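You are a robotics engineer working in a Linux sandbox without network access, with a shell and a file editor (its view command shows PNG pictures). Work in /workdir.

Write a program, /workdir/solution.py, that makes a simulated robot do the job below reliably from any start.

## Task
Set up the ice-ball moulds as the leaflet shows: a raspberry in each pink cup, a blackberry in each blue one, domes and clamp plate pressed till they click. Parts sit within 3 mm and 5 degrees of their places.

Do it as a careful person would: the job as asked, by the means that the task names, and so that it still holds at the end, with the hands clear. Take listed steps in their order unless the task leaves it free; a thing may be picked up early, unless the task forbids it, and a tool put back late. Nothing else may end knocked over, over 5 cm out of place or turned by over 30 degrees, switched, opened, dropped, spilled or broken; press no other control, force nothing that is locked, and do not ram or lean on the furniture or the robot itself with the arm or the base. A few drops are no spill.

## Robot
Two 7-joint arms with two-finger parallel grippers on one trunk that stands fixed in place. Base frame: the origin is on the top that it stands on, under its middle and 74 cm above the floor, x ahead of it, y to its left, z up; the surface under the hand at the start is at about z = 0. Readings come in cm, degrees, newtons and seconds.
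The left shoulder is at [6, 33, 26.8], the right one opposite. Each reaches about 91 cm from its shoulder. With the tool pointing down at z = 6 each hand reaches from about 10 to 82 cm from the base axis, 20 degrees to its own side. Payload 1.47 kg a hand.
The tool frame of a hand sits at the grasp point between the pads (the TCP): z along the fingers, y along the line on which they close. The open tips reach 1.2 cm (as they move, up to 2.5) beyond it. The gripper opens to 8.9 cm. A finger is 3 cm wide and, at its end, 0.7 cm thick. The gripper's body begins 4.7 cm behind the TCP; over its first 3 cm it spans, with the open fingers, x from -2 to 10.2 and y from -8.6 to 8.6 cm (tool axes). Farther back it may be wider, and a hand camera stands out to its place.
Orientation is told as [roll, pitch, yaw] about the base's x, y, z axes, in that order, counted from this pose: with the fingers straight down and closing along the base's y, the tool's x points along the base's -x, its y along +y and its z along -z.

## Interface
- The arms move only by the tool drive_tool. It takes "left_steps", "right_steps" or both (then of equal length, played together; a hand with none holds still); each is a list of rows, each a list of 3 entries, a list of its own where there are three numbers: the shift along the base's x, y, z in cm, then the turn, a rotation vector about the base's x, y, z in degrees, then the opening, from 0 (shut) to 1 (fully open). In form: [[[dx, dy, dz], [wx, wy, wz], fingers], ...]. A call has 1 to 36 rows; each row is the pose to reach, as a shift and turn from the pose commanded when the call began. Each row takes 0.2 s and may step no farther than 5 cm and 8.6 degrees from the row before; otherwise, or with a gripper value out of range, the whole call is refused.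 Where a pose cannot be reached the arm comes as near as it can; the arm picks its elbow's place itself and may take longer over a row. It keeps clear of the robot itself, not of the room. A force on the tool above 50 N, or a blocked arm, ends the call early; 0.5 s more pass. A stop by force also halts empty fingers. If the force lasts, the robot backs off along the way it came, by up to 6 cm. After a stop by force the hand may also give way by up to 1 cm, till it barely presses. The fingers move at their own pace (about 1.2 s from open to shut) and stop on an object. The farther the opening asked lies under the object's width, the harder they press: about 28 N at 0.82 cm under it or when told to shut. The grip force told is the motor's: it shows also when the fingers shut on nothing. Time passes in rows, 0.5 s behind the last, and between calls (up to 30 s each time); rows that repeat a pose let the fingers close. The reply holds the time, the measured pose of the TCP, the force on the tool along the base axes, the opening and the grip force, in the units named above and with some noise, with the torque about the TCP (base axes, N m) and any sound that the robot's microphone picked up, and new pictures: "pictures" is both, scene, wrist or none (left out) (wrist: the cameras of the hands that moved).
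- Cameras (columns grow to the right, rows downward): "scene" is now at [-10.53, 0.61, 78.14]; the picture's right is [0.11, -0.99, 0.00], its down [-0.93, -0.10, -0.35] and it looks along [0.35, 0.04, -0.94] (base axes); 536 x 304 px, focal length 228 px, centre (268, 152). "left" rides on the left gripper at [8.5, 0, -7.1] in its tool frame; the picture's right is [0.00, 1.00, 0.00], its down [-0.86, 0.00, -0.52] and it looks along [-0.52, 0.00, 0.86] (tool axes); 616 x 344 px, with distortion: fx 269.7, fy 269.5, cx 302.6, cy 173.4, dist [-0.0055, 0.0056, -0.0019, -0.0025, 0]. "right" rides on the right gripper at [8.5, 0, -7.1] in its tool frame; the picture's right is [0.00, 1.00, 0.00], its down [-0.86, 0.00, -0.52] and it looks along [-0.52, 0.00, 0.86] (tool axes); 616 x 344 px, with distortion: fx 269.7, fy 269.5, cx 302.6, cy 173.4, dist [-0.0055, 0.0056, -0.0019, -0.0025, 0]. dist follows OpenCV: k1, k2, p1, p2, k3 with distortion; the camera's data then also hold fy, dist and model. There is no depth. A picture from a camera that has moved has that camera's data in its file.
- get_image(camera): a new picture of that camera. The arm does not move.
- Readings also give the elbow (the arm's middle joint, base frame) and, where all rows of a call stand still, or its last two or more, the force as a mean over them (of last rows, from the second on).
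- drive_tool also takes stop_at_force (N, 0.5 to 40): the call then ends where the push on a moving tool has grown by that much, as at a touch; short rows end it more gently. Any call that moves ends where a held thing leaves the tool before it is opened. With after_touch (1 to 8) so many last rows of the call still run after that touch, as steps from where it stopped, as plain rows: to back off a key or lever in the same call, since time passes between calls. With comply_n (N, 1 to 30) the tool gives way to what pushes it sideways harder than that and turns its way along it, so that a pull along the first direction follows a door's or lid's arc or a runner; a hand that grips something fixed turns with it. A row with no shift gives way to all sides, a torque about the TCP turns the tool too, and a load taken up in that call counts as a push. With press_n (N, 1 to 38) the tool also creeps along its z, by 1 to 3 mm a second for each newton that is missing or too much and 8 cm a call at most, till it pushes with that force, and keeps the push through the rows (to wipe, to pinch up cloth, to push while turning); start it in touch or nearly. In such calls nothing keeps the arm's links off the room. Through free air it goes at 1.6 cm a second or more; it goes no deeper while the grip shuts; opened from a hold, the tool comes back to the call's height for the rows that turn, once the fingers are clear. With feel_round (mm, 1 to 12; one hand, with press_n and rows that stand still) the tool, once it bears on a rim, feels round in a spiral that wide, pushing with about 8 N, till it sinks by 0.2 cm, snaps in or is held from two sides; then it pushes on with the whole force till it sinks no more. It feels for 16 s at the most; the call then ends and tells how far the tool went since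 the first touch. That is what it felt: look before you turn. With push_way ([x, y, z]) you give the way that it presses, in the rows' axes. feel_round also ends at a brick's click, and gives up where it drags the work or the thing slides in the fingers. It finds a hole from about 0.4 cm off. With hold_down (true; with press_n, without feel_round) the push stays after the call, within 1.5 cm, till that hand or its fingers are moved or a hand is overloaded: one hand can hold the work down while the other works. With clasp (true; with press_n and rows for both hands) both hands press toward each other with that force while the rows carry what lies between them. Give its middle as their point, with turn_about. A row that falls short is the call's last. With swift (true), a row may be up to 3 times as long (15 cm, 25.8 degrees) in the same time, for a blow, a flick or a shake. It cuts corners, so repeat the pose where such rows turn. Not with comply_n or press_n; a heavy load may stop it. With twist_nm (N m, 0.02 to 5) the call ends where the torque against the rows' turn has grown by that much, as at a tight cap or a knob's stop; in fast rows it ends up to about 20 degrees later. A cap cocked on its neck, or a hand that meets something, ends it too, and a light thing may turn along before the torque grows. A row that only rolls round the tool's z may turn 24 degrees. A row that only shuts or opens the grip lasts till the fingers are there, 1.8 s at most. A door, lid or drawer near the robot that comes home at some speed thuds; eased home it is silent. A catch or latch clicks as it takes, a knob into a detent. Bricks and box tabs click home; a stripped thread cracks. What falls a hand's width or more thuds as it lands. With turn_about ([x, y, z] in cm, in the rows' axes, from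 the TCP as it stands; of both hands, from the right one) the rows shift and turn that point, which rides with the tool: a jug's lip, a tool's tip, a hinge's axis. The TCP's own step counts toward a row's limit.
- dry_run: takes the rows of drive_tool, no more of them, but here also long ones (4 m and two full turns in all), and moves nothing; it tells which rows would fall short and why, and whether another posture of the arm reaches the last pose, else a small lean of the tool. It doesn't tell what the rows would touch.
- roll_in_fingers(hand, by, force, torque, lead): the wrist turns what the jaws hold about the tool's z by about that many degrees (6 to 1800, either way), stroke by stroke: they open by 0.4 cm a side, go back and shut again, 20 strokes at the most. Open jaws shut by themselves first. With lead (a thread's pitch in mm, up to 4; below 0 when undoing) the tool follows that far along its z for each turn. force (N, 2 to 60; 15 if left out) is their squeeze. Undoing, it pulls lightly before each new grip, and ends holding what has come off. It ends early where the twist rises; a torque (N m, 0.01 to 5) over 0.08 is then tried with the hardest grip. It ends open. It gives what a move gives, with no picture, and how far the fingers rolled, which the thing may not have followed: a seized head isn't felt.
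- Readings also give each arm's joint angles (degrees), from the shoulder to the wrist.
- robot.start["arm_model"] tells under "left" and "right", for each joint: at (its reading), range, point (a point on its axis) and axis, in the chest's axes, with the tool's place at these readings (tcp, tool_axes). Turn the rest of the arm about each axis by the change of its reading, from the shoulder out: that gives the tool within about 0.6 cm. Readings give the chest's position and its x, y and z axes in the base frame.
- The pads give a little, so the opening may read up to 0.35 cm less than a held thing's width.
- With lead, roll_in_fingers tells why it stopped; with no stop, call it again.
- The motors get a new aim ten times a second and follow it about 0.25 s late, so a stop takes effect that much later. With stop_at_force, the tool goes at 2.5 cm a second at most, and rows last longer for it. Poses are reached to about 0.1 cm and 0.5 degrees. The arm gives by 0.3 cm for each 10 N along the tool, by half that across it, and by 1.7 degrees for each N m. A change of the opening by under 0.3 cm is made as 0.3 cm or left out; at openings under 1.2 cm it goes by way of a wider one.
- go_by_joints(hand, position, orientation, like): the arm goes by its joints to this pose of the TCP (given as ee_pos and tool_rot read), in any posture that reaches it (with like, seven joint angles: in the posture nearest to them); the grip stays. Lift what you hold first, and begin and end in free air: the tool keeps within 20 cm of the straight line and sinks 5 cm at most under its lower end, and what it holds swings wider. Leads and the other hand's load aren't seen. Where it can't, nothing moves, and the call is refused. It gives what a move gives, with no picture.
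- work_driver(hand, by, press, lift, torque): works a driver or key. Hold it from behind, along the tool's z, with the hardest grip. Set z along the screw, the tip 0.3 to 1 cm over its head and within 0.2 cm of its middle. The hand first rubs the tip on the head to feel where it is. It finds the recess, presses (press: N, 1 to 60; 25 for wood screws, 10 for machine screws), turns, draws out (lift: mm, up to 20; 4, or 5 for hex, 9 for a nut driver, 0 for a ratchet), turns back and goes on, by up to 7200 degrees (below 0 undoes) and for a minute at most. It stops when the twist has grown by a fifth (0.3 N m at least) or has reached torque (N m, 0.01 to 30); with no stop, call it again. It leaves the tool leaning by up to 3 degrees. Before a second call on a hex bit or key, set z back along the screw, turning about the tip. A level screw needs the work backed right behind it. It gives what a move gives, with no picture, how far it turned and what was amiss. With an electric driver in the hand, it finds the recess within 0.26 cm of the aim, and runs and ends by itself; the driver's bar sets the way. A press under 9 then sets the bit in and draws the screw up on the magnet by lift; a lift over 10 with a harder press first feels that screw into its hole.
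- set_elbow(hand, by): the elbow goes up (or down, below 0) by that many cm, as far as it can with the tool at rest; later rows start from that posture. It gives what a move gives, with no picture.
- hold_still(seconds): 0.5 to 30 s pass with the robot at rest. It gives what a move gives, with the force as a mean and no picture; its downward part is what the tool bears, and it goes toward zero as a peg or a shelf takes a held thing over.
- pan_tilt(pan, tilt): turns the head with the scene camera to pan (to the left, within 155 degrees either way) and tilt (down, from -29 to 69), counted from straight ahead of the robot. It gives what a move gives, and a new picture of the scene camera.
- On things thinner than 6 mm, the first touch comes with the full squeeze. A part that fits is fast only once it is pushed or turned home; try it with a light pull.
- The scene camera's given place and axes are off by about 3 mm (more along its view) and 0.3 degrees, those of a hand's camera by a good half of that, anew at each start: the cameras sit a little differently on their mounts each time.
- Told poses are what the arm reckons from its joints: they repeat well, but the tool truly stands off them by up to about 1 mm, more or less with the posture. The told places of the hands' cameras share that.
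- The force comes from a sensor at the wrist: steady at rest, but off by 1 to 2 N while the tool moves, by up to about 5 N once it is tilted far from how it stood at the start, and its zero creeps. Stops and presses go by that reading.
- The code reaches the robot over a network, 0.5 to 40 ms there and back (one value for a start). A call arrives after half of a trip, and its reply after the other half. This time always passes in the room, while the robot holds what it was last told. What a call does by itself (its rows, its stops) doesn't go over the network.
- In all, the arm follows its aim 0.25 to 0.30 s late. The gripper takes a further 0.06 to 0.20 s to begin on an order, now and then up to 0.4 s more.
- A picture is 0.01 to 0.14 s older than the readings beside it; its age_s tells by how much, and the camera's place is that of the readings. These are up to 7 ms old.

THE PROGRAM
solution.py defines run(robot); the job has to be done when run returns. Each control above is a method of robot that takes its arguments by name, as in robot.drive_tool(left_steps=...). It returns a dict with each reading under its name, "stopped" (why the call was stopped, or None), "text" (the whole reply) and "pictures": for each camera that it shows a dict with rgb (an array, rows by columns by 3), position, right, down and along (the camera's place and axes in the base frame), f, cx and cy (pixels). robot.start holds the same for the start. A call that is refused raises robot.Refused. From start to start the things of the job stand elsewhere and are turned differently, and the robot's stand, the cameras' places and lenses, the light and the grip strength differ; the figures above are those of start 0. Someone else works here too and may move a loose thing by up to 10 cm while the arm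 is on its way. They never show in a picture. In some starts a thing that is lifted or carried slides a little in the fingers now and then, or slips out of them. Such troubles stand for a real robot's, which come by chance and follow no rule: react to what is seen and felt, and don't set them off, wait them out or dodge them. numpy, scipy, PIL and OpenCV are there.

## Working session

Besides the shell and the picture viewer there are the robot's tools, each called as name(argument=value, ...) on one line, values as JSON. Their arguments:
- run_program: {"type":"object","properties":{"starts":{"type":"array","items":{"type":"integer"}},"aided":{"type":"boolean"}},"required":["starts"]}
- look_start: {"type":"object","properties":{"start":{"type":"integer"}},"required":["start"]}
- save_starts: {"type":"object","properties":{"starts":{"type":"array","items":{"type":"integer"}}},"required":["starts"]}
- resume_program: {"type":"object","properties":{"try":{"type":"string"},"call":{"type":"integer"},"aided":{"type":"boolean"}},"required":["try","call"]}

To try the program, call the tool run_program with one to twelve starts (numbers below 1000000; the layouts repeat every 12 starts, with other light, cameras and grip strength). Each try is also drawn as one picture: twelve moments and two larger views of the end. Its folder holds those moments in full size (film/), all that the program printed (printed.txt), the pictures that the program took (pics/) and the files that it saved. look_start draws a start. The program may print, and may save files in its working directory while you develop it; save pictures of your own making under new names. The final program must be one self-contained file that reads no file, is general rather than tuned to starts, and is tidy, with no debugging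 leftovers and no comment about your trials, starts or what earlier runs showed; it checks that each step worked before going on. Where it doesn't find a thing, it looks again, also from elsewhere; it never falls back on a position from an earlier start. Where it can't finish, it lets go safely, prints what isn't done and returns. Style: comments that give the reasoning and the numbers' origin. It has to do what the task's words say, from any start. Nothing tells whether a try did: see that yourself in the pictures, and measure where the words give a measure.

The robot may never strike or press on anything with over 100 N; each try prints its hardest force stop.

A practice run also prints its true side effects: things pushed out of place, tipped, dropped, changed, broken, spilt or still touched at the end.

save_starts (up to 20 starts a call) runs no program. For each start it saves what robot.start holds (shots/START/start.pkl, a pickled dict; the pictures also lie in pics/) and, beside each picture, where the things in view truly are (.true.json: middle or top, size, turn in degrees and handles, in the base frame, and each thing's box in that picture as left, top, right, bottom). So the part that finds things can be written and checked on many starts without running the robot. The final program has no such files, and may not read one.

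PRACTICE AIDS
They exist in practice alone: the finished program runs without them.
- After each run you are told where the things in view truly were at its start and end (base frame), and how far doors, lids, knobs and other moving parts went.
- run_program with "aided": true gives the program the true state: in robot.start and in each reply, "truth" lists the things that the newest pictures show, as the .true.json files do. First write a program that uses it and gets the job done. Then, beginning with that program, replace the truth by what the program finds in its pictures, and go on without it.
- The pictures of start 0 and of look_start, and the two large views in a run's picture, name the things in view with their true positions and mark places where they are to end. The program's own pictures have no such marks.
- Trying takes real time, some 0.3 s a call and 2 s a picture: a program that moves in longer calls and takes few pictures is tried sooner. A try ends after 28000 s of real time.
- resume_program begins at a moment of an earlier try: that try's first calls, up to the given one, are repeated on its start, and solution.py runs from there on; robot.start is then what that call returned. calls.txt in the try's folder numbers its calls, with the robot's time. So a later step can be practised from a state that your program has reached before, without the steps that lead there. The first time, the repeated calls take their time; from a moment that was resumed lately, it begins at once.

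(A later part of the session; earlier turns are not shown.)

View /workdir/view/scenes.png

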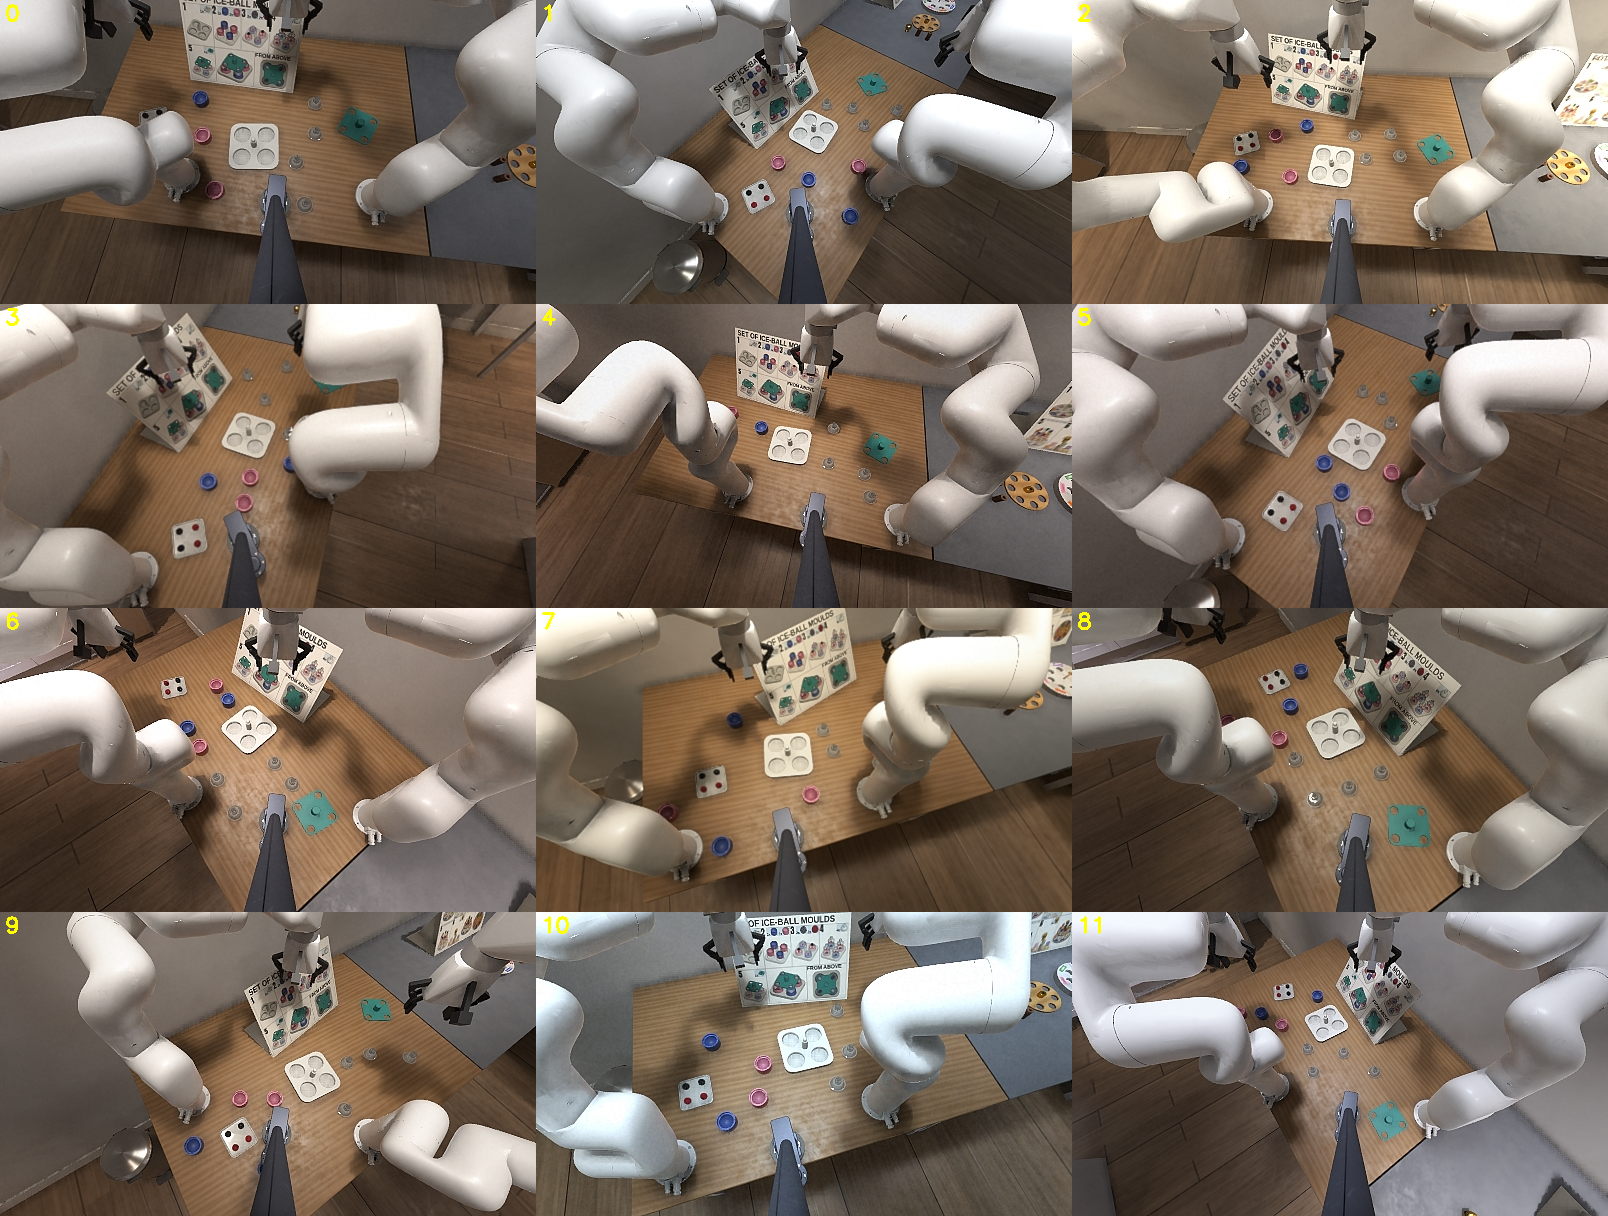

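View /workdir/view/a.png

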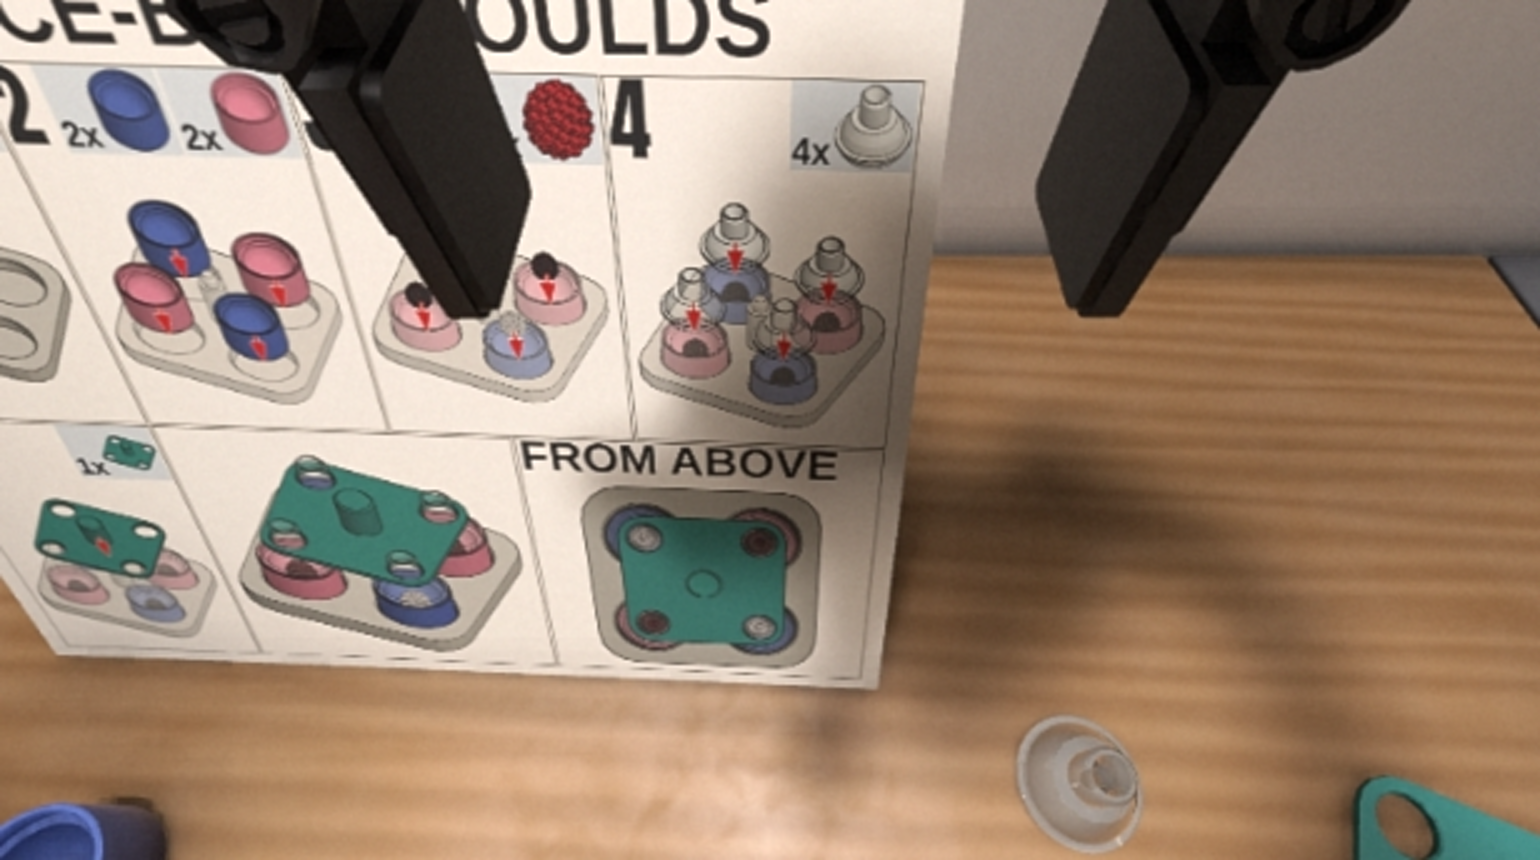

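View /workdir/view/lefts.png

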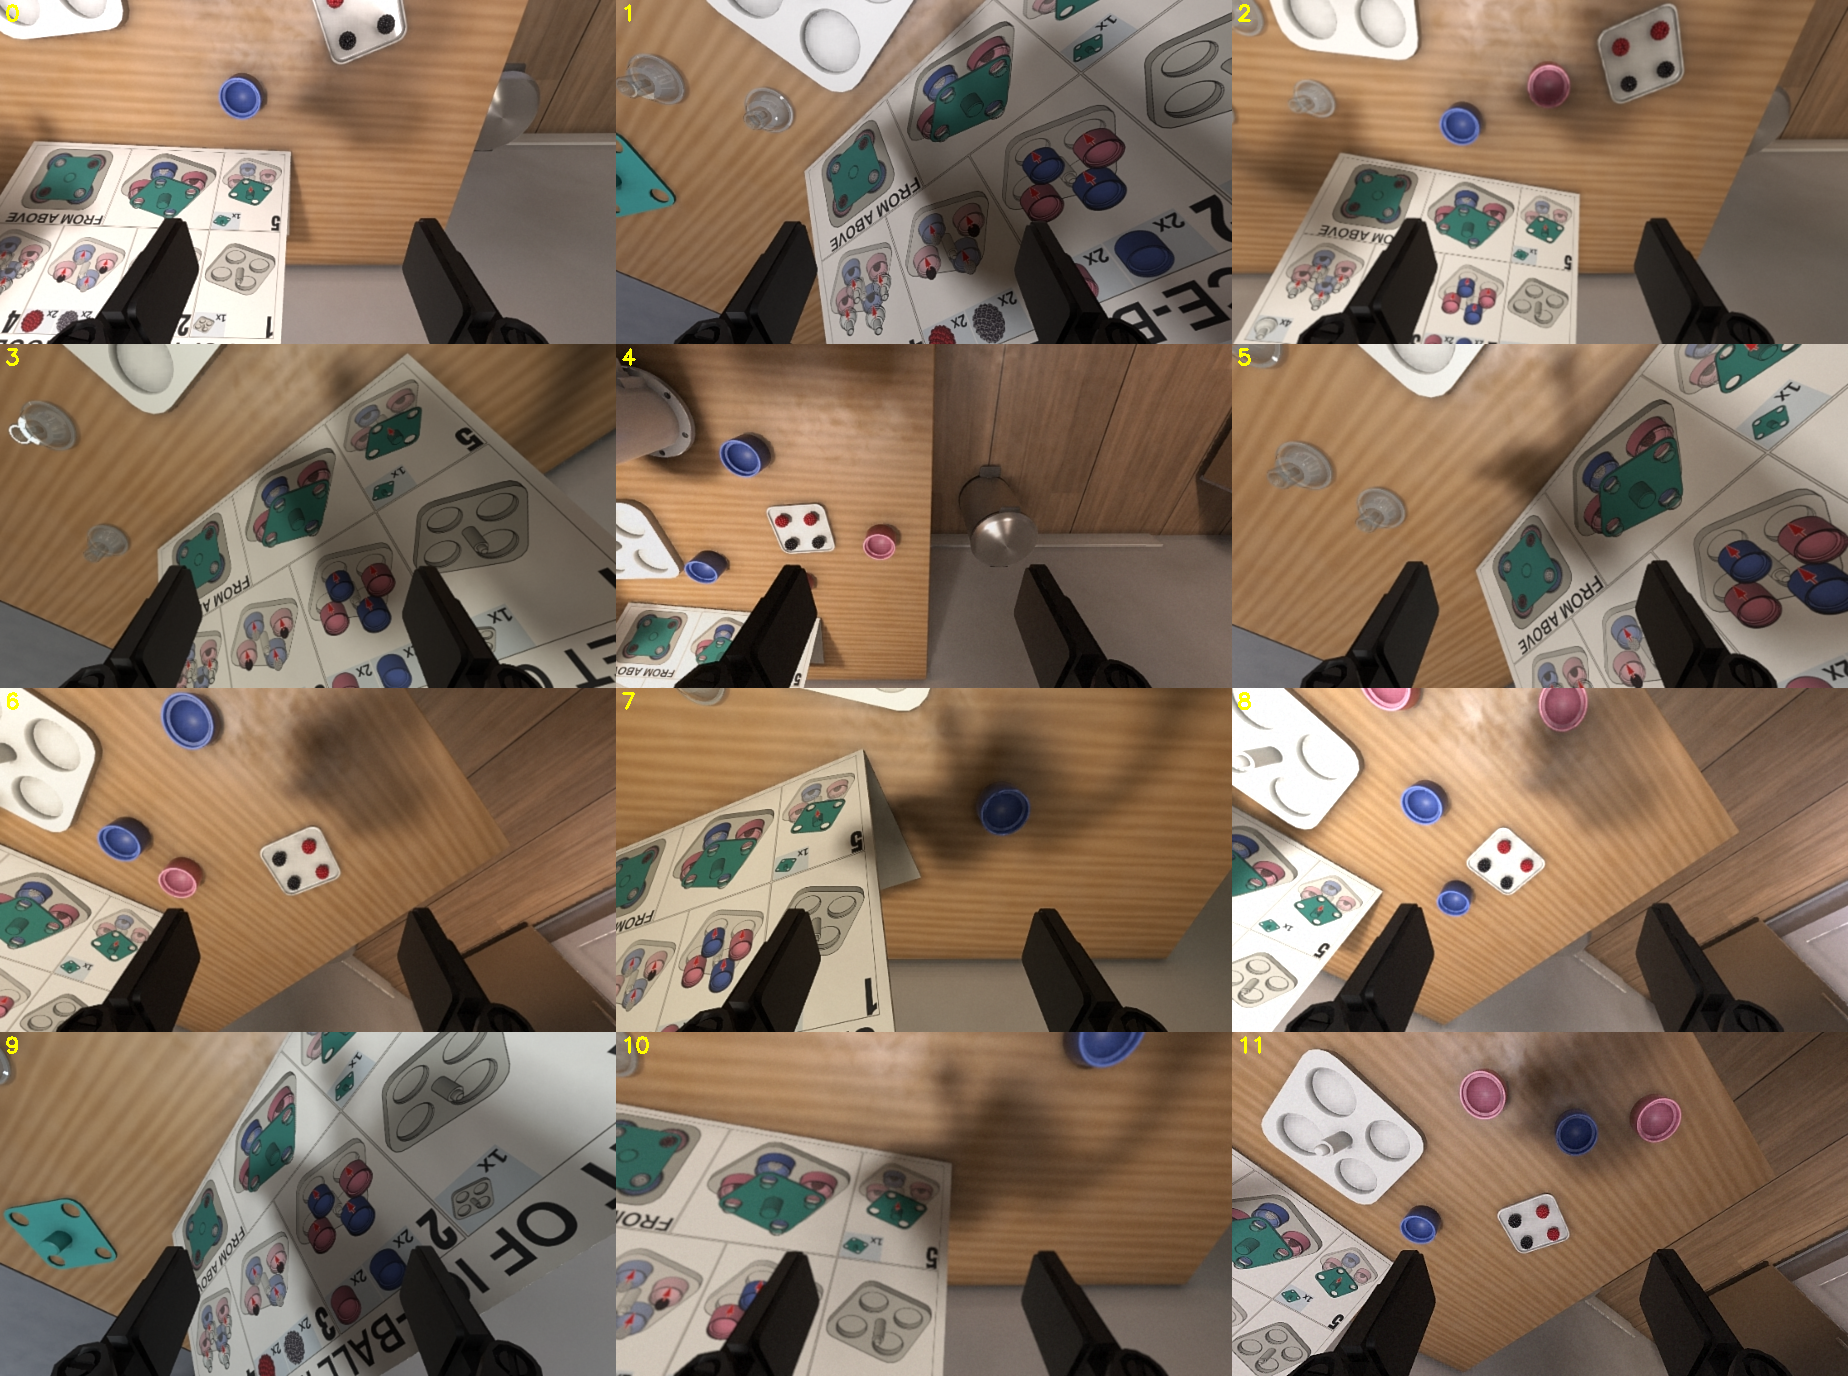

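look_start(start=9)

```text
time_s: 0.0
left_ee_pos: [46.18, 2.86, 27.56]
left_tool_rot: [0.0, 0.0, 0.0]
left_ft_force: [0.0, 0.0, 0.0]
left_moment: [0.0, 0.0, 0.0]
left_gripper_width: 8.89
left_finger_force: 0.1
left_joint angles: [24.4, 4.8, 13.0, 103.4, -1.2, 71.8, -142.3]
left_elbow: [12.4, 28.8, 55.62]
right_ee_pos: [33.42, -31.99, 35.51]
right_tool_rot: [-0.1, 0.0, -0.2]
right_ft_force: [0.0, 0.0, 0.0]
right_moment: [0.0, 0.0, 0.0]
right_gripper_width: 8.89
right_finger_force: 0.1
right_joint angles: [58.8, -51.7, -32.2, 128.1, -25.1, 98.1, -146.0]
right_elbow: [-2.1, -51.8, 48.39]
chest position: [0.01, 0.01, 26.78]
chest axes: [[1.0, -0.0002, 0.0], [0.0002, 1.0, 0.0], [0.0, 0.0, 1.0]]
head pan, tilt: [11.8, 64.2]
pictures: runs/002_start9/pics/000_scene.png, runs/002_start9/pics/000_right.png, runs/002_start9/pics/000_left.png
```

```bash
cd /workdir; python3 - <<'E'
import cv2,numpy as np
ims=[cv2.imread(f'shots/{s}/pics/000_right.png') for s in range(12)]
for s,i in enumerate(ims): cv2.putText(i,str(s),(5,20),0,0.7,(0,255,255),2)
cv2.imwrite(f'view/rights.png',np.vstack([np.hstack(ims[r*3:r*3+3]) for r in range(4)]))
E
```

```text
(no output)
```

View /workdir/view/rights.png

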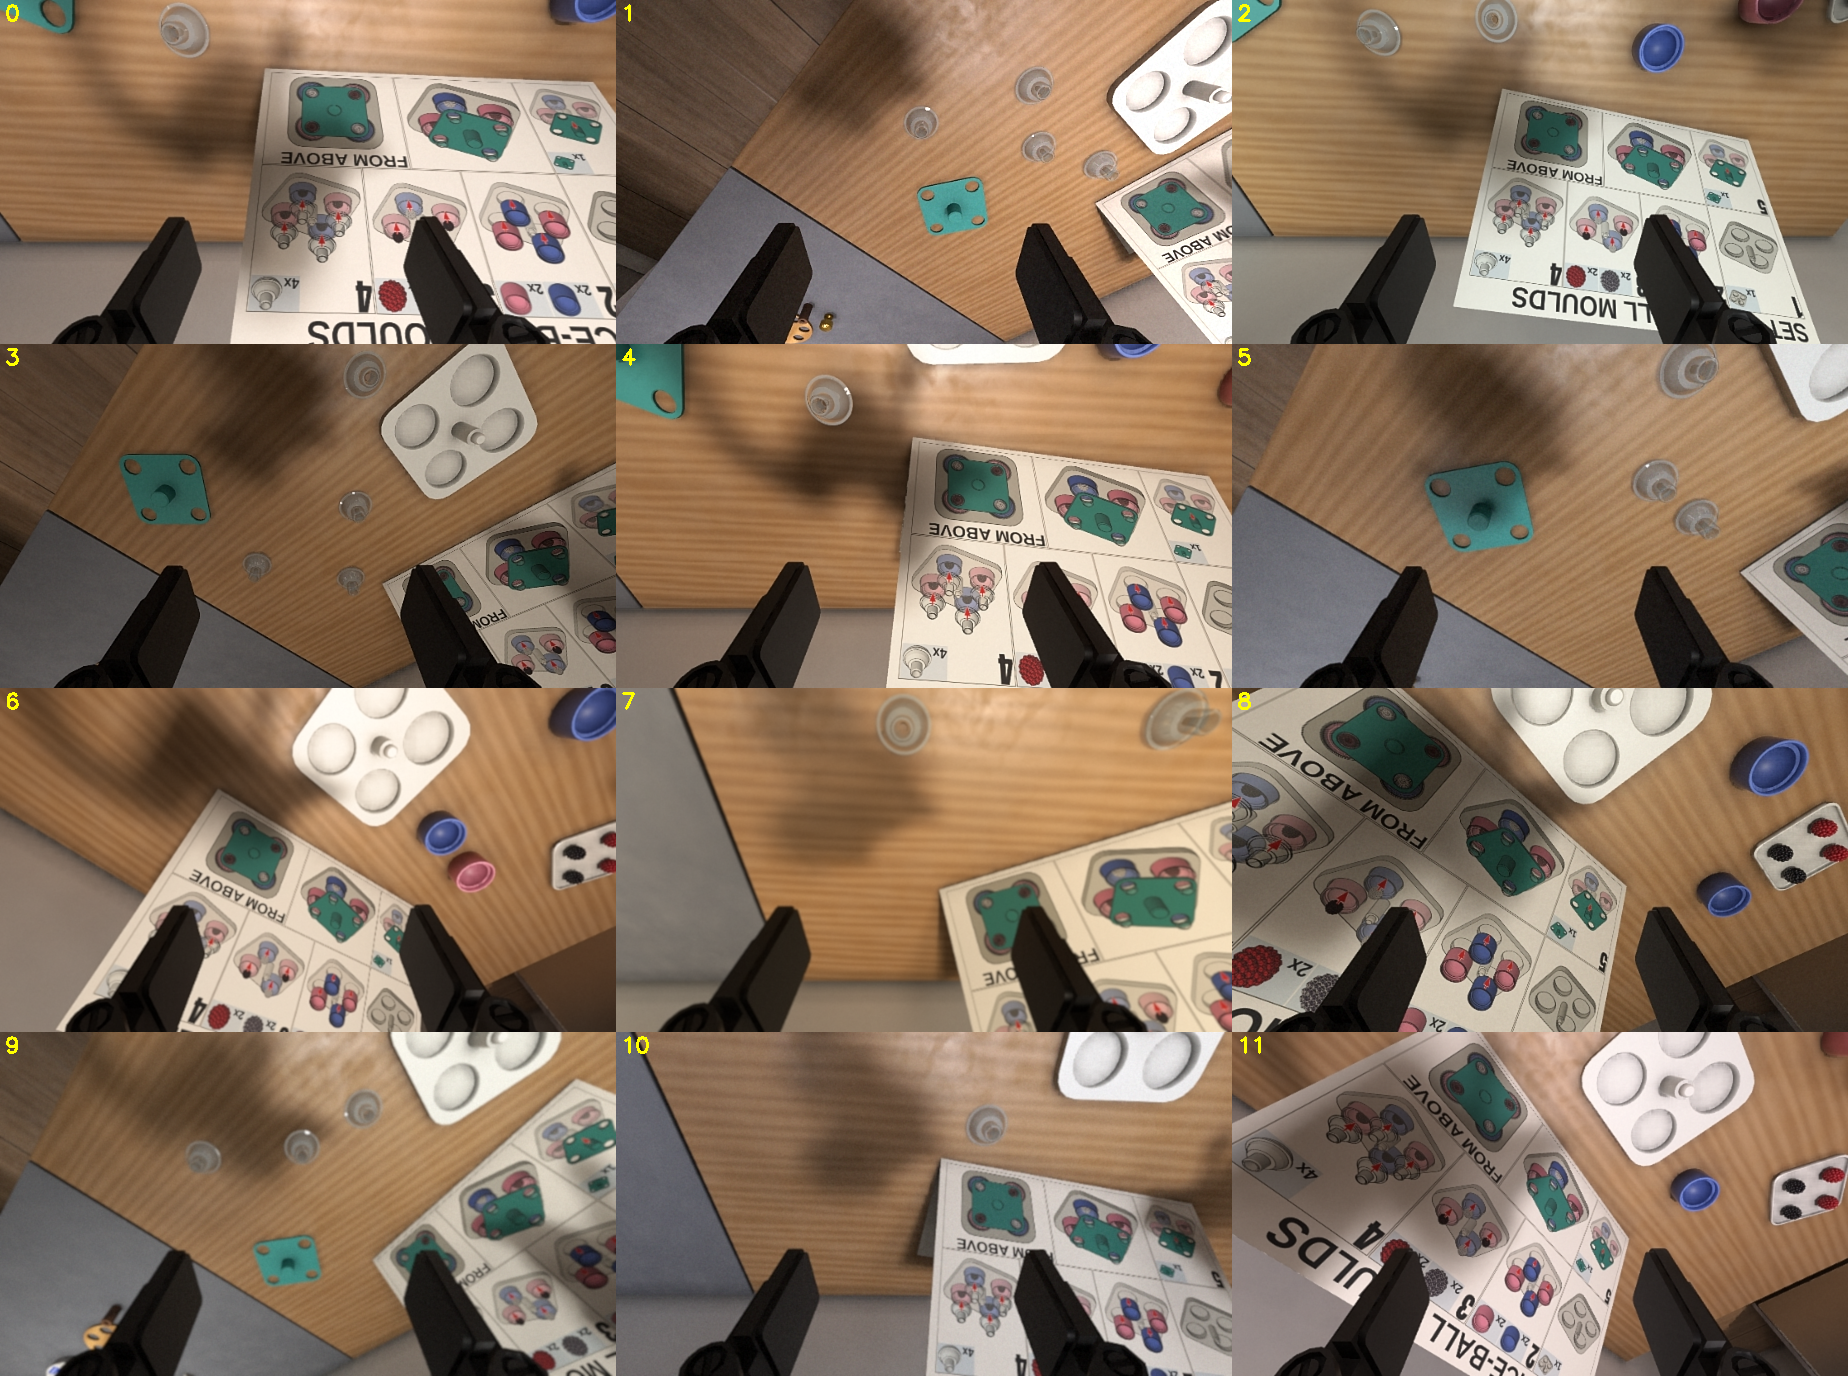

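View /workdir/runs/002_start9/pics/000_scene.png

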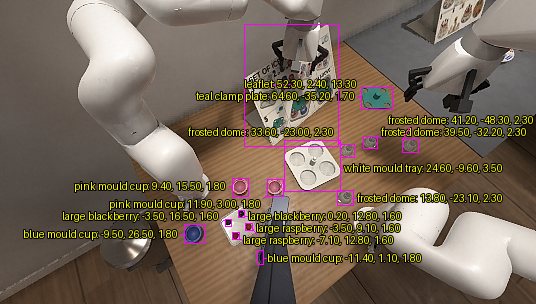

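```bash
cd /workdir; cat > dev/xlib.py <<'E'
import numpy as np, pickle, time, os
from scipy.spatial.transform import Rotation as Rot
R0=np.diag([-1.,1.,-1.])
def rot(rpy): return Rot.from_euler('xyz',rpy,degrees=True).as_matrix()@R0
def rpy_of(R): return Rot.from_matrix(R@R0).as_euler('xyz',degrees=True)
def tool(yaw,pitch=0,roll=0): return rot([roll,pitch,yaw])
class X:
    def __init__(s,robot):
        s.r=robot; s.last=robot.start; s.log=[]; s.grip={h:min(1,robot.start[h+'_gripper_width']/8.87) for h in('left','right')}
    def pose(s,h): return np.array(s.last[h+'_ee_pos']),rot(s.last[h+'_tool_rot'])
    def note(s,tag,rep,h=None):
        if 'left_ee_pos' in rep: s.last=rep
        s.log.append((tag,rep))
        if h: print(tag,'t',rep['time_s'],rep[h+'_ee_pos'],rep[h+'_tool_rot'],'F',rep[h+'_ft_force'],'w',rep[h+'_gripper_width'],rep[h+'_finger_force'],'q',rep[h+'_joint angles'],'STOP' if rep['stopped'] else '',rep['stopped'] or '', [ (k,v) for k,v in rep.items() if 'sound' in k or 'heard' in k])
        return rep
    def move(s,h,p,R=None,g=None,tag='',pic='none',step=4,ang=7,hold=1,**kw):
        p0,Ra=s.pose(h); R=Ra if R is None else R
        if g is not None: s.grip[h]=g
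        d=np.array(p,float)-p0; w=Rot.from_matrix(R@Ra.T).as_rotvec(degrees=True)
        n=max(1,int(np.ceil(max(np.linalg.norm(d)/step,np.linalg.norm(w)/ang))))
        n=min(n,36-hold)
        rows=[[list(d*min(i,n)/n),list(w*min(i,n)/n),s.grip[h]] for i in range(1,n+1+hold)]
        return s.note(tag,s.r.drive_tool(**{h+'_steps':rows},pictures=pic,**kw),h)
    def rel(s,h,d,**kw): return s.move(h,s.pose(h)[0]+np.array(d),**kw)
    def fingers(s,h,g,tag='',n=3,pic='none'):
        s.grip[h]=g
        return s.note(tag,s.r.drive_tool(**{h+'_steps':[[[0,0,0],[0,0,0],g]]*n},pictures=pic),h)
    def snap(s,cam,tag=''):
        return s.note(tag,s.r.get_image(camera=cam))
    def look(s,h,at,yaw,pitch,dist,tag,**kw):
        R=tool(yaw,pitch); al=R@np.array([-.517,0,.856]); c=np.array(at)-al*dist
        return s.move(h,c-R@np.array([8.5,0,-7.1]),R,tag=tag,pic='wrist',**kw)
    def save(s,name='log.pkl'): pickle.dump(s.log,open(name,'wb'))
E
cat > dev/e1.py <<'E'
def run(robot):
    x=X(robot)
    print(os.getcwd(), os.listdir('.'), os.path.exists('/workdir/dev'), os.cpu_count())
    print(robot.start.keys()); print([m for m in dir(robot) if not m.startswith('_')])
    t=time.time()
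    try:
        T=[23.9,5.4,2]
        r=x.move('right',[30,0,32],tool(0),tag='up'); print(r['text'])
        for yaw,pitch,dist in [(0,0,22),(0,25,20),(60,0,20),(60,-25,22),(-60,0,20)]:
            r=x.look('right',T,yaw,pitch,dist,f'tray {yaw} {pitch}')
        print(r['text'], r.keys())
        print(time.time()-t)
        x.move('right',[30,-15,20],tool(0))
        for yaw,pitch,dist in [(0,0,14),(0,25,14),(30,-25,15)]:
            x.look('right',[29.6,-23.5,2.3],yaw,pitch,dist,f'dome {yaw} {pitch}')
        x.move('right',[34,-35,20],tool(0))
        for yaw,pitch,dist in [(0,0,17),(0,25,17),(-30,-20,17)]:
            x.look('right',[34.3,-39.7,1.5],yaw,pitch,dist,f'plate {yaw} {pitch}')
        x.move('right',[34,-35,25],tool(0))
        for yaw,pitch,dist in [(0,0,14),(0,25,14),(0,-20,15)]:
            x.look('left',[36.4,30.9,2],yaw,pitch,dist,f'cup {yaw} {pitch}')
        x.move('left',[33,40,15],tool(0))
        for yaw,pitch,dist in [(0,0,14),(0,25,14)]:
            x.look('left',[33,43.9,1.5],yaw,pitch,dist,f'berry {yaw} {pitch}')
        x.move('left',[33,40,25],tool(0))
        t=time.time()
        r=robot.dry_run(left_steps=[[[-30,-30,-15],[0,0,-60],1],[[-42,-38,-20],[0,0,-100],1]]); print(r['text'], r.keys(), time.time()-t)
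        r=x.snap('scene'); print(r['text'],r.keys())
        r=robot.pan_tilt(pan=90,tilt=69); x.note('pan',r); print(r['text'])
        r=robot.pan_tilt(pan=-150,tilt=69); x.note('pan',r)
        r=robot.pan_tilt(pan=150,tilt=69); x.note('pan',r)
    finally:
        x.save()
E
cat dev/xlib.py dev/e1.py > solution.py
```

```text
(no output)
```

run_program(starts=[2], aided=true)

```text
start 2: the program ran to its end; ended at 56 s after 27 calls; force stops 0; side effects: none; picture: runs/003_start2/film.png
truly, at the start (base frame, cm): white mould tray middle [23.9, 5.4, 3.5], turned -96.0 degrees; pink mould cup middle [17.5, 21.4, 1.8], turned 161.0 degrees; large raspberry middle [29.7, 45.4, 1.6], turned -68.0 degrees; pink mould cup middle [36.4, 30.9, 1.8], turned -80.0 degrees; large raspberry middle [31.6, 40.6, 1.6], turned -18.0 degrees; blue mould cup middle [20.7, 42.2, 1.8], turned -20.0 degrees; large blackberry middle [36.4, 42.5, 1.6], turned 32.0 degrees; blue mould cup middle [42.3, 17.8, 1.8], turned -123.0 degrees; large blackberry middle [34.5, 47.3, 1.6], turned 82.0 degrees; frosted dome middle [27.7, -8.9, 2.3], turned -86.0 degrees; frosted dome middle [29.6, -23.5, 2.3], turned 72.0 degrees; frosted dome middle [40.6, -20.1, 2.3], turned -94.0 degrees; frosted dome middle [38.9, -4.0, 2.3], turned -178.0 degrees; teal clamp plate middle [34.3, -39.7, 1.7], turned 116.0 degrees; leaflet middle [61.8, 14.8, 13.3], turned -102.0 degrees; square berry dish middle [33.0, 43.9, 0.5], turned -68.0 degrees
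truly, at the end (base frame, cm): white mould tray middle [23.9, 5.4, 3.5], turned -96.0 degrees; large raspberry middle [29.7, 45.4, 1.6], turned -68.0 degrees; pink mould cup middle [36.4, 30.9, 1.8], turned -80.0 degrees; large raspberry middle [31.6, 40.6, 1.6], turned -18.0 degrees; blue mould cup middle [20.7, 42.2, 1.8], turned -20.0 degrees; large blackberry middle [36.4, 42.5, 1.6], turned 32.0 degrees; large blackberry middle [34.5, 47.3, 1.6], turned 82.0 degrees; frosted dome middle [27.7, -8.9, 2.3], turned -86.0 degrees; frosted dome middle [29.6, -23.5, 2.3], turned 72.0 degrees; frosted dome middle [40.6, -20.1, 2.3], turned -94.0 degrees; frosted dome middle [38.9, -4.0, 2.3], turned -178.0 degrees; teal clamp plate middle [34.3, -39.7, 1.7], turned 116.0 degrees; square berry dish middle [33.0, 43.9, 0.5], turned -68.0 degrees; leaflet middle [61.8, 14.8, 13.3], turned -102.0 degrees
9.72, 8.45] [0.1, 24.8, 0.0] F [-0.2, -0.5, 0.7] w 8.88 0.1 q [89.1, -59.6, -89.2, 131.5, -51.3, 91.2, -145.6]   []
plate -30 -20 t 30.0 [31.86, -38.18, 8.38] [0.2, -19.9, -30.1] F [-0.2, 0.3, -0.3] w 8.88 0.0 q [39.4, -71.2, -66.4, 177.4, -85.7, 65.5, -105.7]   []
 t 32.0 [33.99, -35.06, 24.99] [-0.1, 0.0, 0.1] F [-0.1, -0.1, 0.1] w 8.88 0.1 q [65.9, -66.8, -46.2, 143.2, -41.8, 93.7, -139.9]   []
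cup 0 0 t 34.1 [37.62, 30.88, 6.91] [0.1, 0.0, -0.1] F [0.1, 0.1, -0.1] w 8.88 0.1 q [50.0, -16.5, -49.9, 158.6, -22.7, 34.3, -159.7]   []
cup 0 25 t 36.5 [39.59, 30.84, 5.82] [0.2, 25.0, 0.1] F [-0.8, -0.4, -0.1] w 8.88 0.1 q [108.2, -48.0, -100.6, 129.8, -41.9, 76.7, -142.0]   []
cup 0 -20 t 38.7 [35.16, 30.99, 7.7] [-0.3, -20.2, 0.0] F [0.8, -0.3, 0.3] w 8.88 0.2 q [52.0, -51.8, -68.8, 172.8, -84.6, 41.5, -122.2]   []
 t 40.2 [32.99, 39.94, 15.04] [-0.1, 0.0, -0.1] F [0.1, -0.2, 0.0] w 8.88 0.0 q [47.5, -61.1, -57.2, 156.3, -49.4, 75.3, -153.0]   []
berry 0 0 t 41.5 [34.27, 43.91, 6.28] [-0.1, 0.1, 0.0] F [-0.2, -0.2, -0.1] w 8.88 0.1 q [52.5, -54.2, -80.2, 156.4, -65.6, 61.3, -154.3]   []
berry 0 25 t 43.1 [36.3, 43.95, 5.42] [0.3, 25.2, 0.2] F [-0.5, 0.1, -0.2] w 8.88 0.1 q [87.1, -46.9, -98.7, 133.2, -48.3, 79.7, -156.6]   []
 t 45.0 [32.9, 39.9, 25.0] [0.2, -0.2, 0.0] F [0.2, -0.3, 0.1] w 8.88 0.1 q [50.6, -63.3, -44.2, 144.3, -38.8, 90.4, -153.4]   []
left hand would fall short: row 1, 2 (row 1: the arm would meet the robot's body; short by 31.8 cm and 42.0 degrees; no clear posture reaches the last pose from here; it does with the tool turned by [17.0, -25.0, 0.0] degrees about the base axes) dict_keys(['stopped', 'text', 'left hand would fall short', 'truth', 'pictures']) 0.3157620429992676
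taken dict_keys(['stopped', 'text', 'taken', 'truth', 'pictures'])
time_s: 47.1
left_ee_pos: [32.92, 39.9, 24.98]
left_tool_rot: [0.2, -0.1, 0.0]
left_ft_force: [0.1, -0.4, 0.1]
left_moment: [0.06, 0.02, 0.0]
left_gripper_width: 8.88
left_finger_force: 0.1
left_joint angles: [50.6, -63.2, -44.3, 144.3, -38.8, 90.4, -153.4]
left_elbow: [-6.69, 54.2, 43.39]
right_ee_pos: [33.97, -35.06, 24.98]
right_tool_rot: [-0.1, -0.1, 0.1]
right_ft_force: [0.1, -0.1, 0.2]
right_moment: [0.01, 0.01, 0.0]
right_gripper_width: 8.88
right_finger_force: 0.1
right_joint angles: [65.8, -66.8, -46.2, 143.3, -41.8, 93.7, -139.9]
right_elbow: [-0.99, -57.8, 41.69]
chest position: [0.01, -0.01, 26.8]
chest axes: [[1.0, 0.0, 0.0], [0.0, 1.0, 0.0], [0.0, 0.0, 1.0]]
head pan, tilt: [90.0, 68.7]
```

```bash
cd /workdir; ls runs/003_start2 runs/003_start2/pics runs/003_start2/film | tr '\n' ' '; head -c 5500 runs/003_start2/printed.txt; head -5 runs/003_start2/calls.txt | cut -c1-300
```

```text
runs/003_start2: calls.txt film film.png log.pkl pics printed.txt solution.py  runs/003_start2/film: 00_0s.png 01_5s.png 02_14s.png 03_20s.png 04_26s.png 05_32s.png 06_45s.png 07_45s.png 08_47s.png 09_51s.png 10_55s.png 11_56s.png  runs/003_start2/pics: 000_left.json 000_left.png 000_right.json 000_right.png 000_scene.json 000_scene.png 002_right.json 002_right.png 003_right.json 003_right.png 005_right.json 005_right.png 006_right.json 006_right.png 007_right.json 007_right.png 010_right.json 010_right.png 011_right.json 011_right.png 013_right.json 013_right.png 015_right.json 015_right.png 017_right.json 017_right.png 018_right.json 018_right.png 021_left.json 021_left.png 022_left.json 022_left.png 023_left.json 023_left.png 026_left.json 026_left.png 027_left.json 027_left.png 031_scene.json 031_scene.png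 032_scene.json 032_scene.png 033_scene.json 033_scene.png 034_scene.json 034_scene.png /workdir/runs/003_start2 ['.link', 'solution.py', 'printed.txt', 'pics'] True 2
dict_keys(['stopped', 'text', 'time_s', 'left_ee_pos', 'left_tool_rot', 'left_ft_force', 'left_moment', 'left_gripper_width', 'left_finger_force', 'left_joint angles', 'left_elbow', 'right_ee_pos', 'right_tool_rot', 'right_ft_force', 'right_moment', 'right_gripper_width', 'right_finger_force', 'right_joint angles', 'right_elbow', 'chest position', 'chest axes', 'head pan, tilt', 'truth', 'pictures', 'arm_model'])
['Refused', 'start']
up t 1.8 [30.01, 0.03, 31.96] [0.0, -0.2, 0.1] F [0.0, -0.1, 0.1] w 8.88 0.0 q [35.4, -14.5, 16.4, 116.4, 4.0, 77.5, -129.6]   []
time_s: 1.8
left_ee_pos: [36.05, 29.04, 34.19]
left_tool_rot: [0.0, 0.0, -0.1]
left_ft_force: [-0.1, 0.0, 0.2]
left_moment: [0.0, -0.01, 0.0]
left_gripper_width: 8.88
left_finger_force: 0.1
left_joint angles: [47.2, -39.9, -26.8, 128.2, -16.8, 88.6, -153.7]
left_elbow: [-2.58, 45.82, 52.31]
right_ee_pos: [30.01, 0.03, 31.96]
right_tool_rot: [0.0, -0.2, 0.1]
right_ft_force: [0.0, -0.1, 0.1]
right_moment: [0.02, 0.0, 0.01]
right_gripper_width: 8.88
right_finger_force: 0.0
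right_joint angles: [35.4, -14.5, 16.4, 116.4, 4.0, 77.5, -129.6]
right_elbow: [3.12, -33.19, 56.39]
right joints allow a turn about the tool's z of: [350.0, -50.0]
chest position: [0.01, -0.01, 26.8]
chest axes: [[1.0, 0.0, 0.0], [0.0, 1.0, 0.0], [0.0, 0.0, 1.0]]
head pan, tilt: [2.8, 62.6]
tray 0 0 t 3.9 [21.02, 5.36, 13.78] [0.0, 0.2, -0.3] F [0.2, 0.1, 0.0] w 8.88 0.0 q [41.3, -4.0, 27.1, 137.0, 2.8, 46.7, -113.2]   []
tray 0 25 t 5.4 [26.5, 5.35, 11.85] [0.0, 24.9, 0.1] F [0.0, -0.6, 0.7] w 8.88 0.1 q [33.2, 13.7, 20.4, 120.0, 16.9, 63.3, -136.2]   []
tray 60 0 t 8.2 [22.89, 3.85, 12.0] [0.0, 0.2, 60.2] F [0.1, 0.1, 0.2] w 8.88 0.1 q [53.3, -2.7, 12.1, 139.3, 0.8, 43.6, -175.5]   []
tray 60 -25 t 9.8 [20.18, -1.14, 11.42] [0.0, -25.3, 60.1] F [0.7, 0.1, -0.1] w 8.88 0.0 q [61.6, -23.8, 4.6, 172.2, -7.1, 6.4, -166.9]   []
tray -60 0 t 14.1 [23.02, 7.04, 12.05] [0.0, 0.2, -60.1] F [0.0, 0.0, 0.1] w 8.88 0.1 q [33.0, 2.8, 34.0, 133.5, -2.0, 44.1, -51.5]   []
time_s: 14.1
left_ee_pos: [36.05, 29.04, 34.19]
left_tool_rot: [0.0, 0.0, -0.1]
left_ft_force: [-0.2, 0.0, 0.2]
left_moment: [0.01, -0.03, 0.0]
left_gripper_width: 8.88
left_finger_force: 0.0
left_joint angles: [47.2, -39.9, -26.8, 128.2, -16.8, 88.6, -153.7]
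left_elbow: [-2.58, 45.82, 52.31]
right_ee_pos: [23.02, 7.04, 12.05]
right_tool_rot: [0.0, 0.2, -60.1]
right_ft_force: [0.0, 0.0, 0.1]
right_moment: [0.01, -0.01, 0.01]
right_gripper_width: 8.88
right_finger_force: 0.1
right_joint angles: [33.0, 2.8, 34.0, 133.5, -2.0, 44.1, -51.5]
right_elbow: [9.22, -27.4, 55.9]
right joints allow a turn about the tool's z of: [220.0, -120.0]
chest position: [0.01, -0.01, 26.8]
chest axes: [[1.0, 0.0, 0.0], [0.0, 1.0, 0.0], [0.0, 0.0, 1.0]]
head pan, tilt: [2.8, 62.6] dict_keys(['stopped', 'text', 'time_s', 'left_ee_pos', 'left_tool_rot', 'left_ft_force', 'left_moment', 'left_gripper_width', 'left_finger_force', 'left_joint angles', 'left_elbow', 'right_ee_pos', 'right_tool_rot', 'right_ft_force', 'right_moment', 'right_gripper_width', 'right_finger_force', 'right_joint angles', 'right_elbow', "right joints allow a turn about the tool's z of", 'chest position', 'chest axes', 'head pan, tilt', 'truth', 'pictures'])
8.56162977218628
 t 16.7 [29.96, -15.08, 19.96] [-0.1, 0.0, -0.2] F [-0.2, 0.3, 0.1] w 8.88 0.0 q [32.2, -32.8, 4.3, 151.4, 2.5, 61.4, -145.2]   []
dome 0 0 t 18.2 [30.87, -23.47, 7.18] [-0.1, 0.0, -0.2] F [-0.2, -0.1, 0.3] w 8.88 0.1 q [25.5, -23.2, -5.4, 168.8, -4.0, 34.4, -155.9]   []
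dome 0 25 t 19.8 [32.83, -23.42, 6.16] [0.4, 25.1, 0.3] F [0.1, -0.7, 0.9] w 8.88 0.1 q [27.9, 1.8, -12.8, 144.6, 8.2, 58.1, -171.1]   []
dome 30 -25 t 23.0 [28.87, -24.24, 7.63] [2.1, -17.2, 24.9] F [0.2, 0.1, 0.0] w 8.88 0.0 q [57.7, -77.5, -73.4, 180.7, -82.2, 62.0, -143.8]   []
 t 24.8 [33.99, -35.0, 19.98] [-0.4, -0.2, 0.0] F [0.0, 0.1, -0.1] w 8.88 0.1 q [65.1, -68.9, -52.4, 149.9, -48.0, 88.6, -138.2]   []
plate 0 0 t 26.1 [33.93, -39.74, 8.91] [0.1, 0.4, 0.0] F [0.0, 0.2, 0.1] w 8.88 0.0 q [59.0, -70.5, -74.2, 157.2, -67.8, 78.3, -143.4]   []
plate 0 25 t 27.6 [37.22, -39.72, 8.45] [0.1, 24.8, 0.0] F [-0.2, -0.5, 0.7] w 8.88 0.1 q [89.1, -59.6, -89.2, 131.5, -51.3, 91.2, -145.6]   []
plate -30 -20 t 30.0 [31.86, -38.18, 8.38] [0.2, -19.9, -30.1] F [-0.2, 0.3, -0.3] w 8.88 0.0 q [39.4, -71.2, -66.4, 177.4, -85.7, 65.5, -105.7]   []
 t 32.0 [33.99, -35.06, 24.99] [-0.1, 0.0, 0.1] F [-0.1, -0.1, 0.1] w 8.88 0.1 q [65.9, -66.8, -46.2, 143.2, -41.8, 93.7, -139.9]   []
cup 0 0 t 34.1 [37.62, 30.88, 6.91] [0.1, 0.0, -0.1] F [0.1, 0.1, -0.1] w 8.88 0.1 q [50.0, -16.5, -49.9, 158.6, -22.7, 34.3, -159.7]   []
cup 0 25 t 36.5 [39.59, 30.84, 5.82] [0.2, 25.0, 0.1] F [-0.8, -0.4, -0.1] w 8.88 0.1 q [108.2, -48.0, -100.6, 129.8, -41.9, 76.7, -142.0]   []
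cup 0 -20 t 38.7 [35.16, 30.99, 7.7] [-0.3, -20.2, 0.0] F [0.8, -0.3, 0.3] w 8.88 0.2 q [52.0, -51.8, -68.8, 172.8, -84.6, 41.5, -122.2]   []
 t 40.2 [32.99, 39.94, 15.04] [-0.1, 0.0, -0.1] F [0.1, -0.2, 0.0] w 8.88 0.0 q [47.5, -61.1, -57.2, 156.3, -49.4, 75.3, -153.0]   []
berry 0 0 t 41.5 [34.27, 43.91, 6.28] [-0.1, 0.1, 0.0] F [-0.2, -0.2, -0.1] w 8.88 0.1 q [52.5, -54.2, -80.2, 156.4, -65.6, 61.3, -154.3]   []
berry 0 25 t 43.1 [36.3, 43.95, 5.42] [0.3, 25.2, 0.2] F [-0.5, 0.1, -0.2] w 8.88 0.1 q [87.1, -46.9, -98.7, 133.2, -48.3, 79.7, -156.6]   []
 t 45.0 [32.9, 39.9, 25.0] [0.2, -0.2, 0.0] F [0.2, -0.3, 01 1.8 s drive_tool
2 3.9 s drive_tool
3 5.4 s drive_tool
4 8.2 s drive_tool
5 9.8 s drive_tool
```

```bash
cd /workdir; cat > dev/mont.py <<'E'
import sys,cv2,numpy as np,os
def mont(files,out,cols=3,scale=1,crop=None):
    ims=[]
    for f in files:
        i=cv2.imread(f) if isinstance(f,str) else f
        if crop: i=i[crop[1]:crop[3],crop[0]:crop[2]]
        i=cv2.resize(i,None,fx=scale,fy=scale,interpolation=cv2.INTER_CUBIC if scale>1 else cv2.INTER_AREA)
        if isinstance(f,str): cv2.putText(i,os.path.basename(f)[:-4],(4,14),0,0.5,(0,255,255),1)
        ims.append(i)
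    H=max(i.shape[0] for i in ims);W=max(i.shape[1] for i in ims)
    rows=(len(ims)+cols-1)//cols
    o=np.zeros((H*rows,W*cols,3),np.uint8)
    for k,i in enumerate(ims): o[k//cols*H:k//cols*H+i.shape[0],k%cols*W:k%cols*W+i.shape[1]]=i
    cv2.imwrite(out,o)
if __name__=='__main__':
    import glob
    d=sys.argv[1]; cols=int(sys.argv[2]); sc=float(sys.argv[3]); crop=None; a=sys.argv[4:]
    if ',' in a[0]: crop=[int(v) for v in a[0].split(',')]; a=a[1:]
    fs=[]
    for n in a: fs+=sorted(glob.glob(f'{d}/{n}*.png'))
    mont(fs,'view/a.png',cols,sc,crop)
E
python3 dev/mont.py runs/003_start2/pics 4 1.3 130,0,480,344 002 003 005 006 010 011 013 015 017 018 021 022 023 026 027 007
```

```text
(no output)
```

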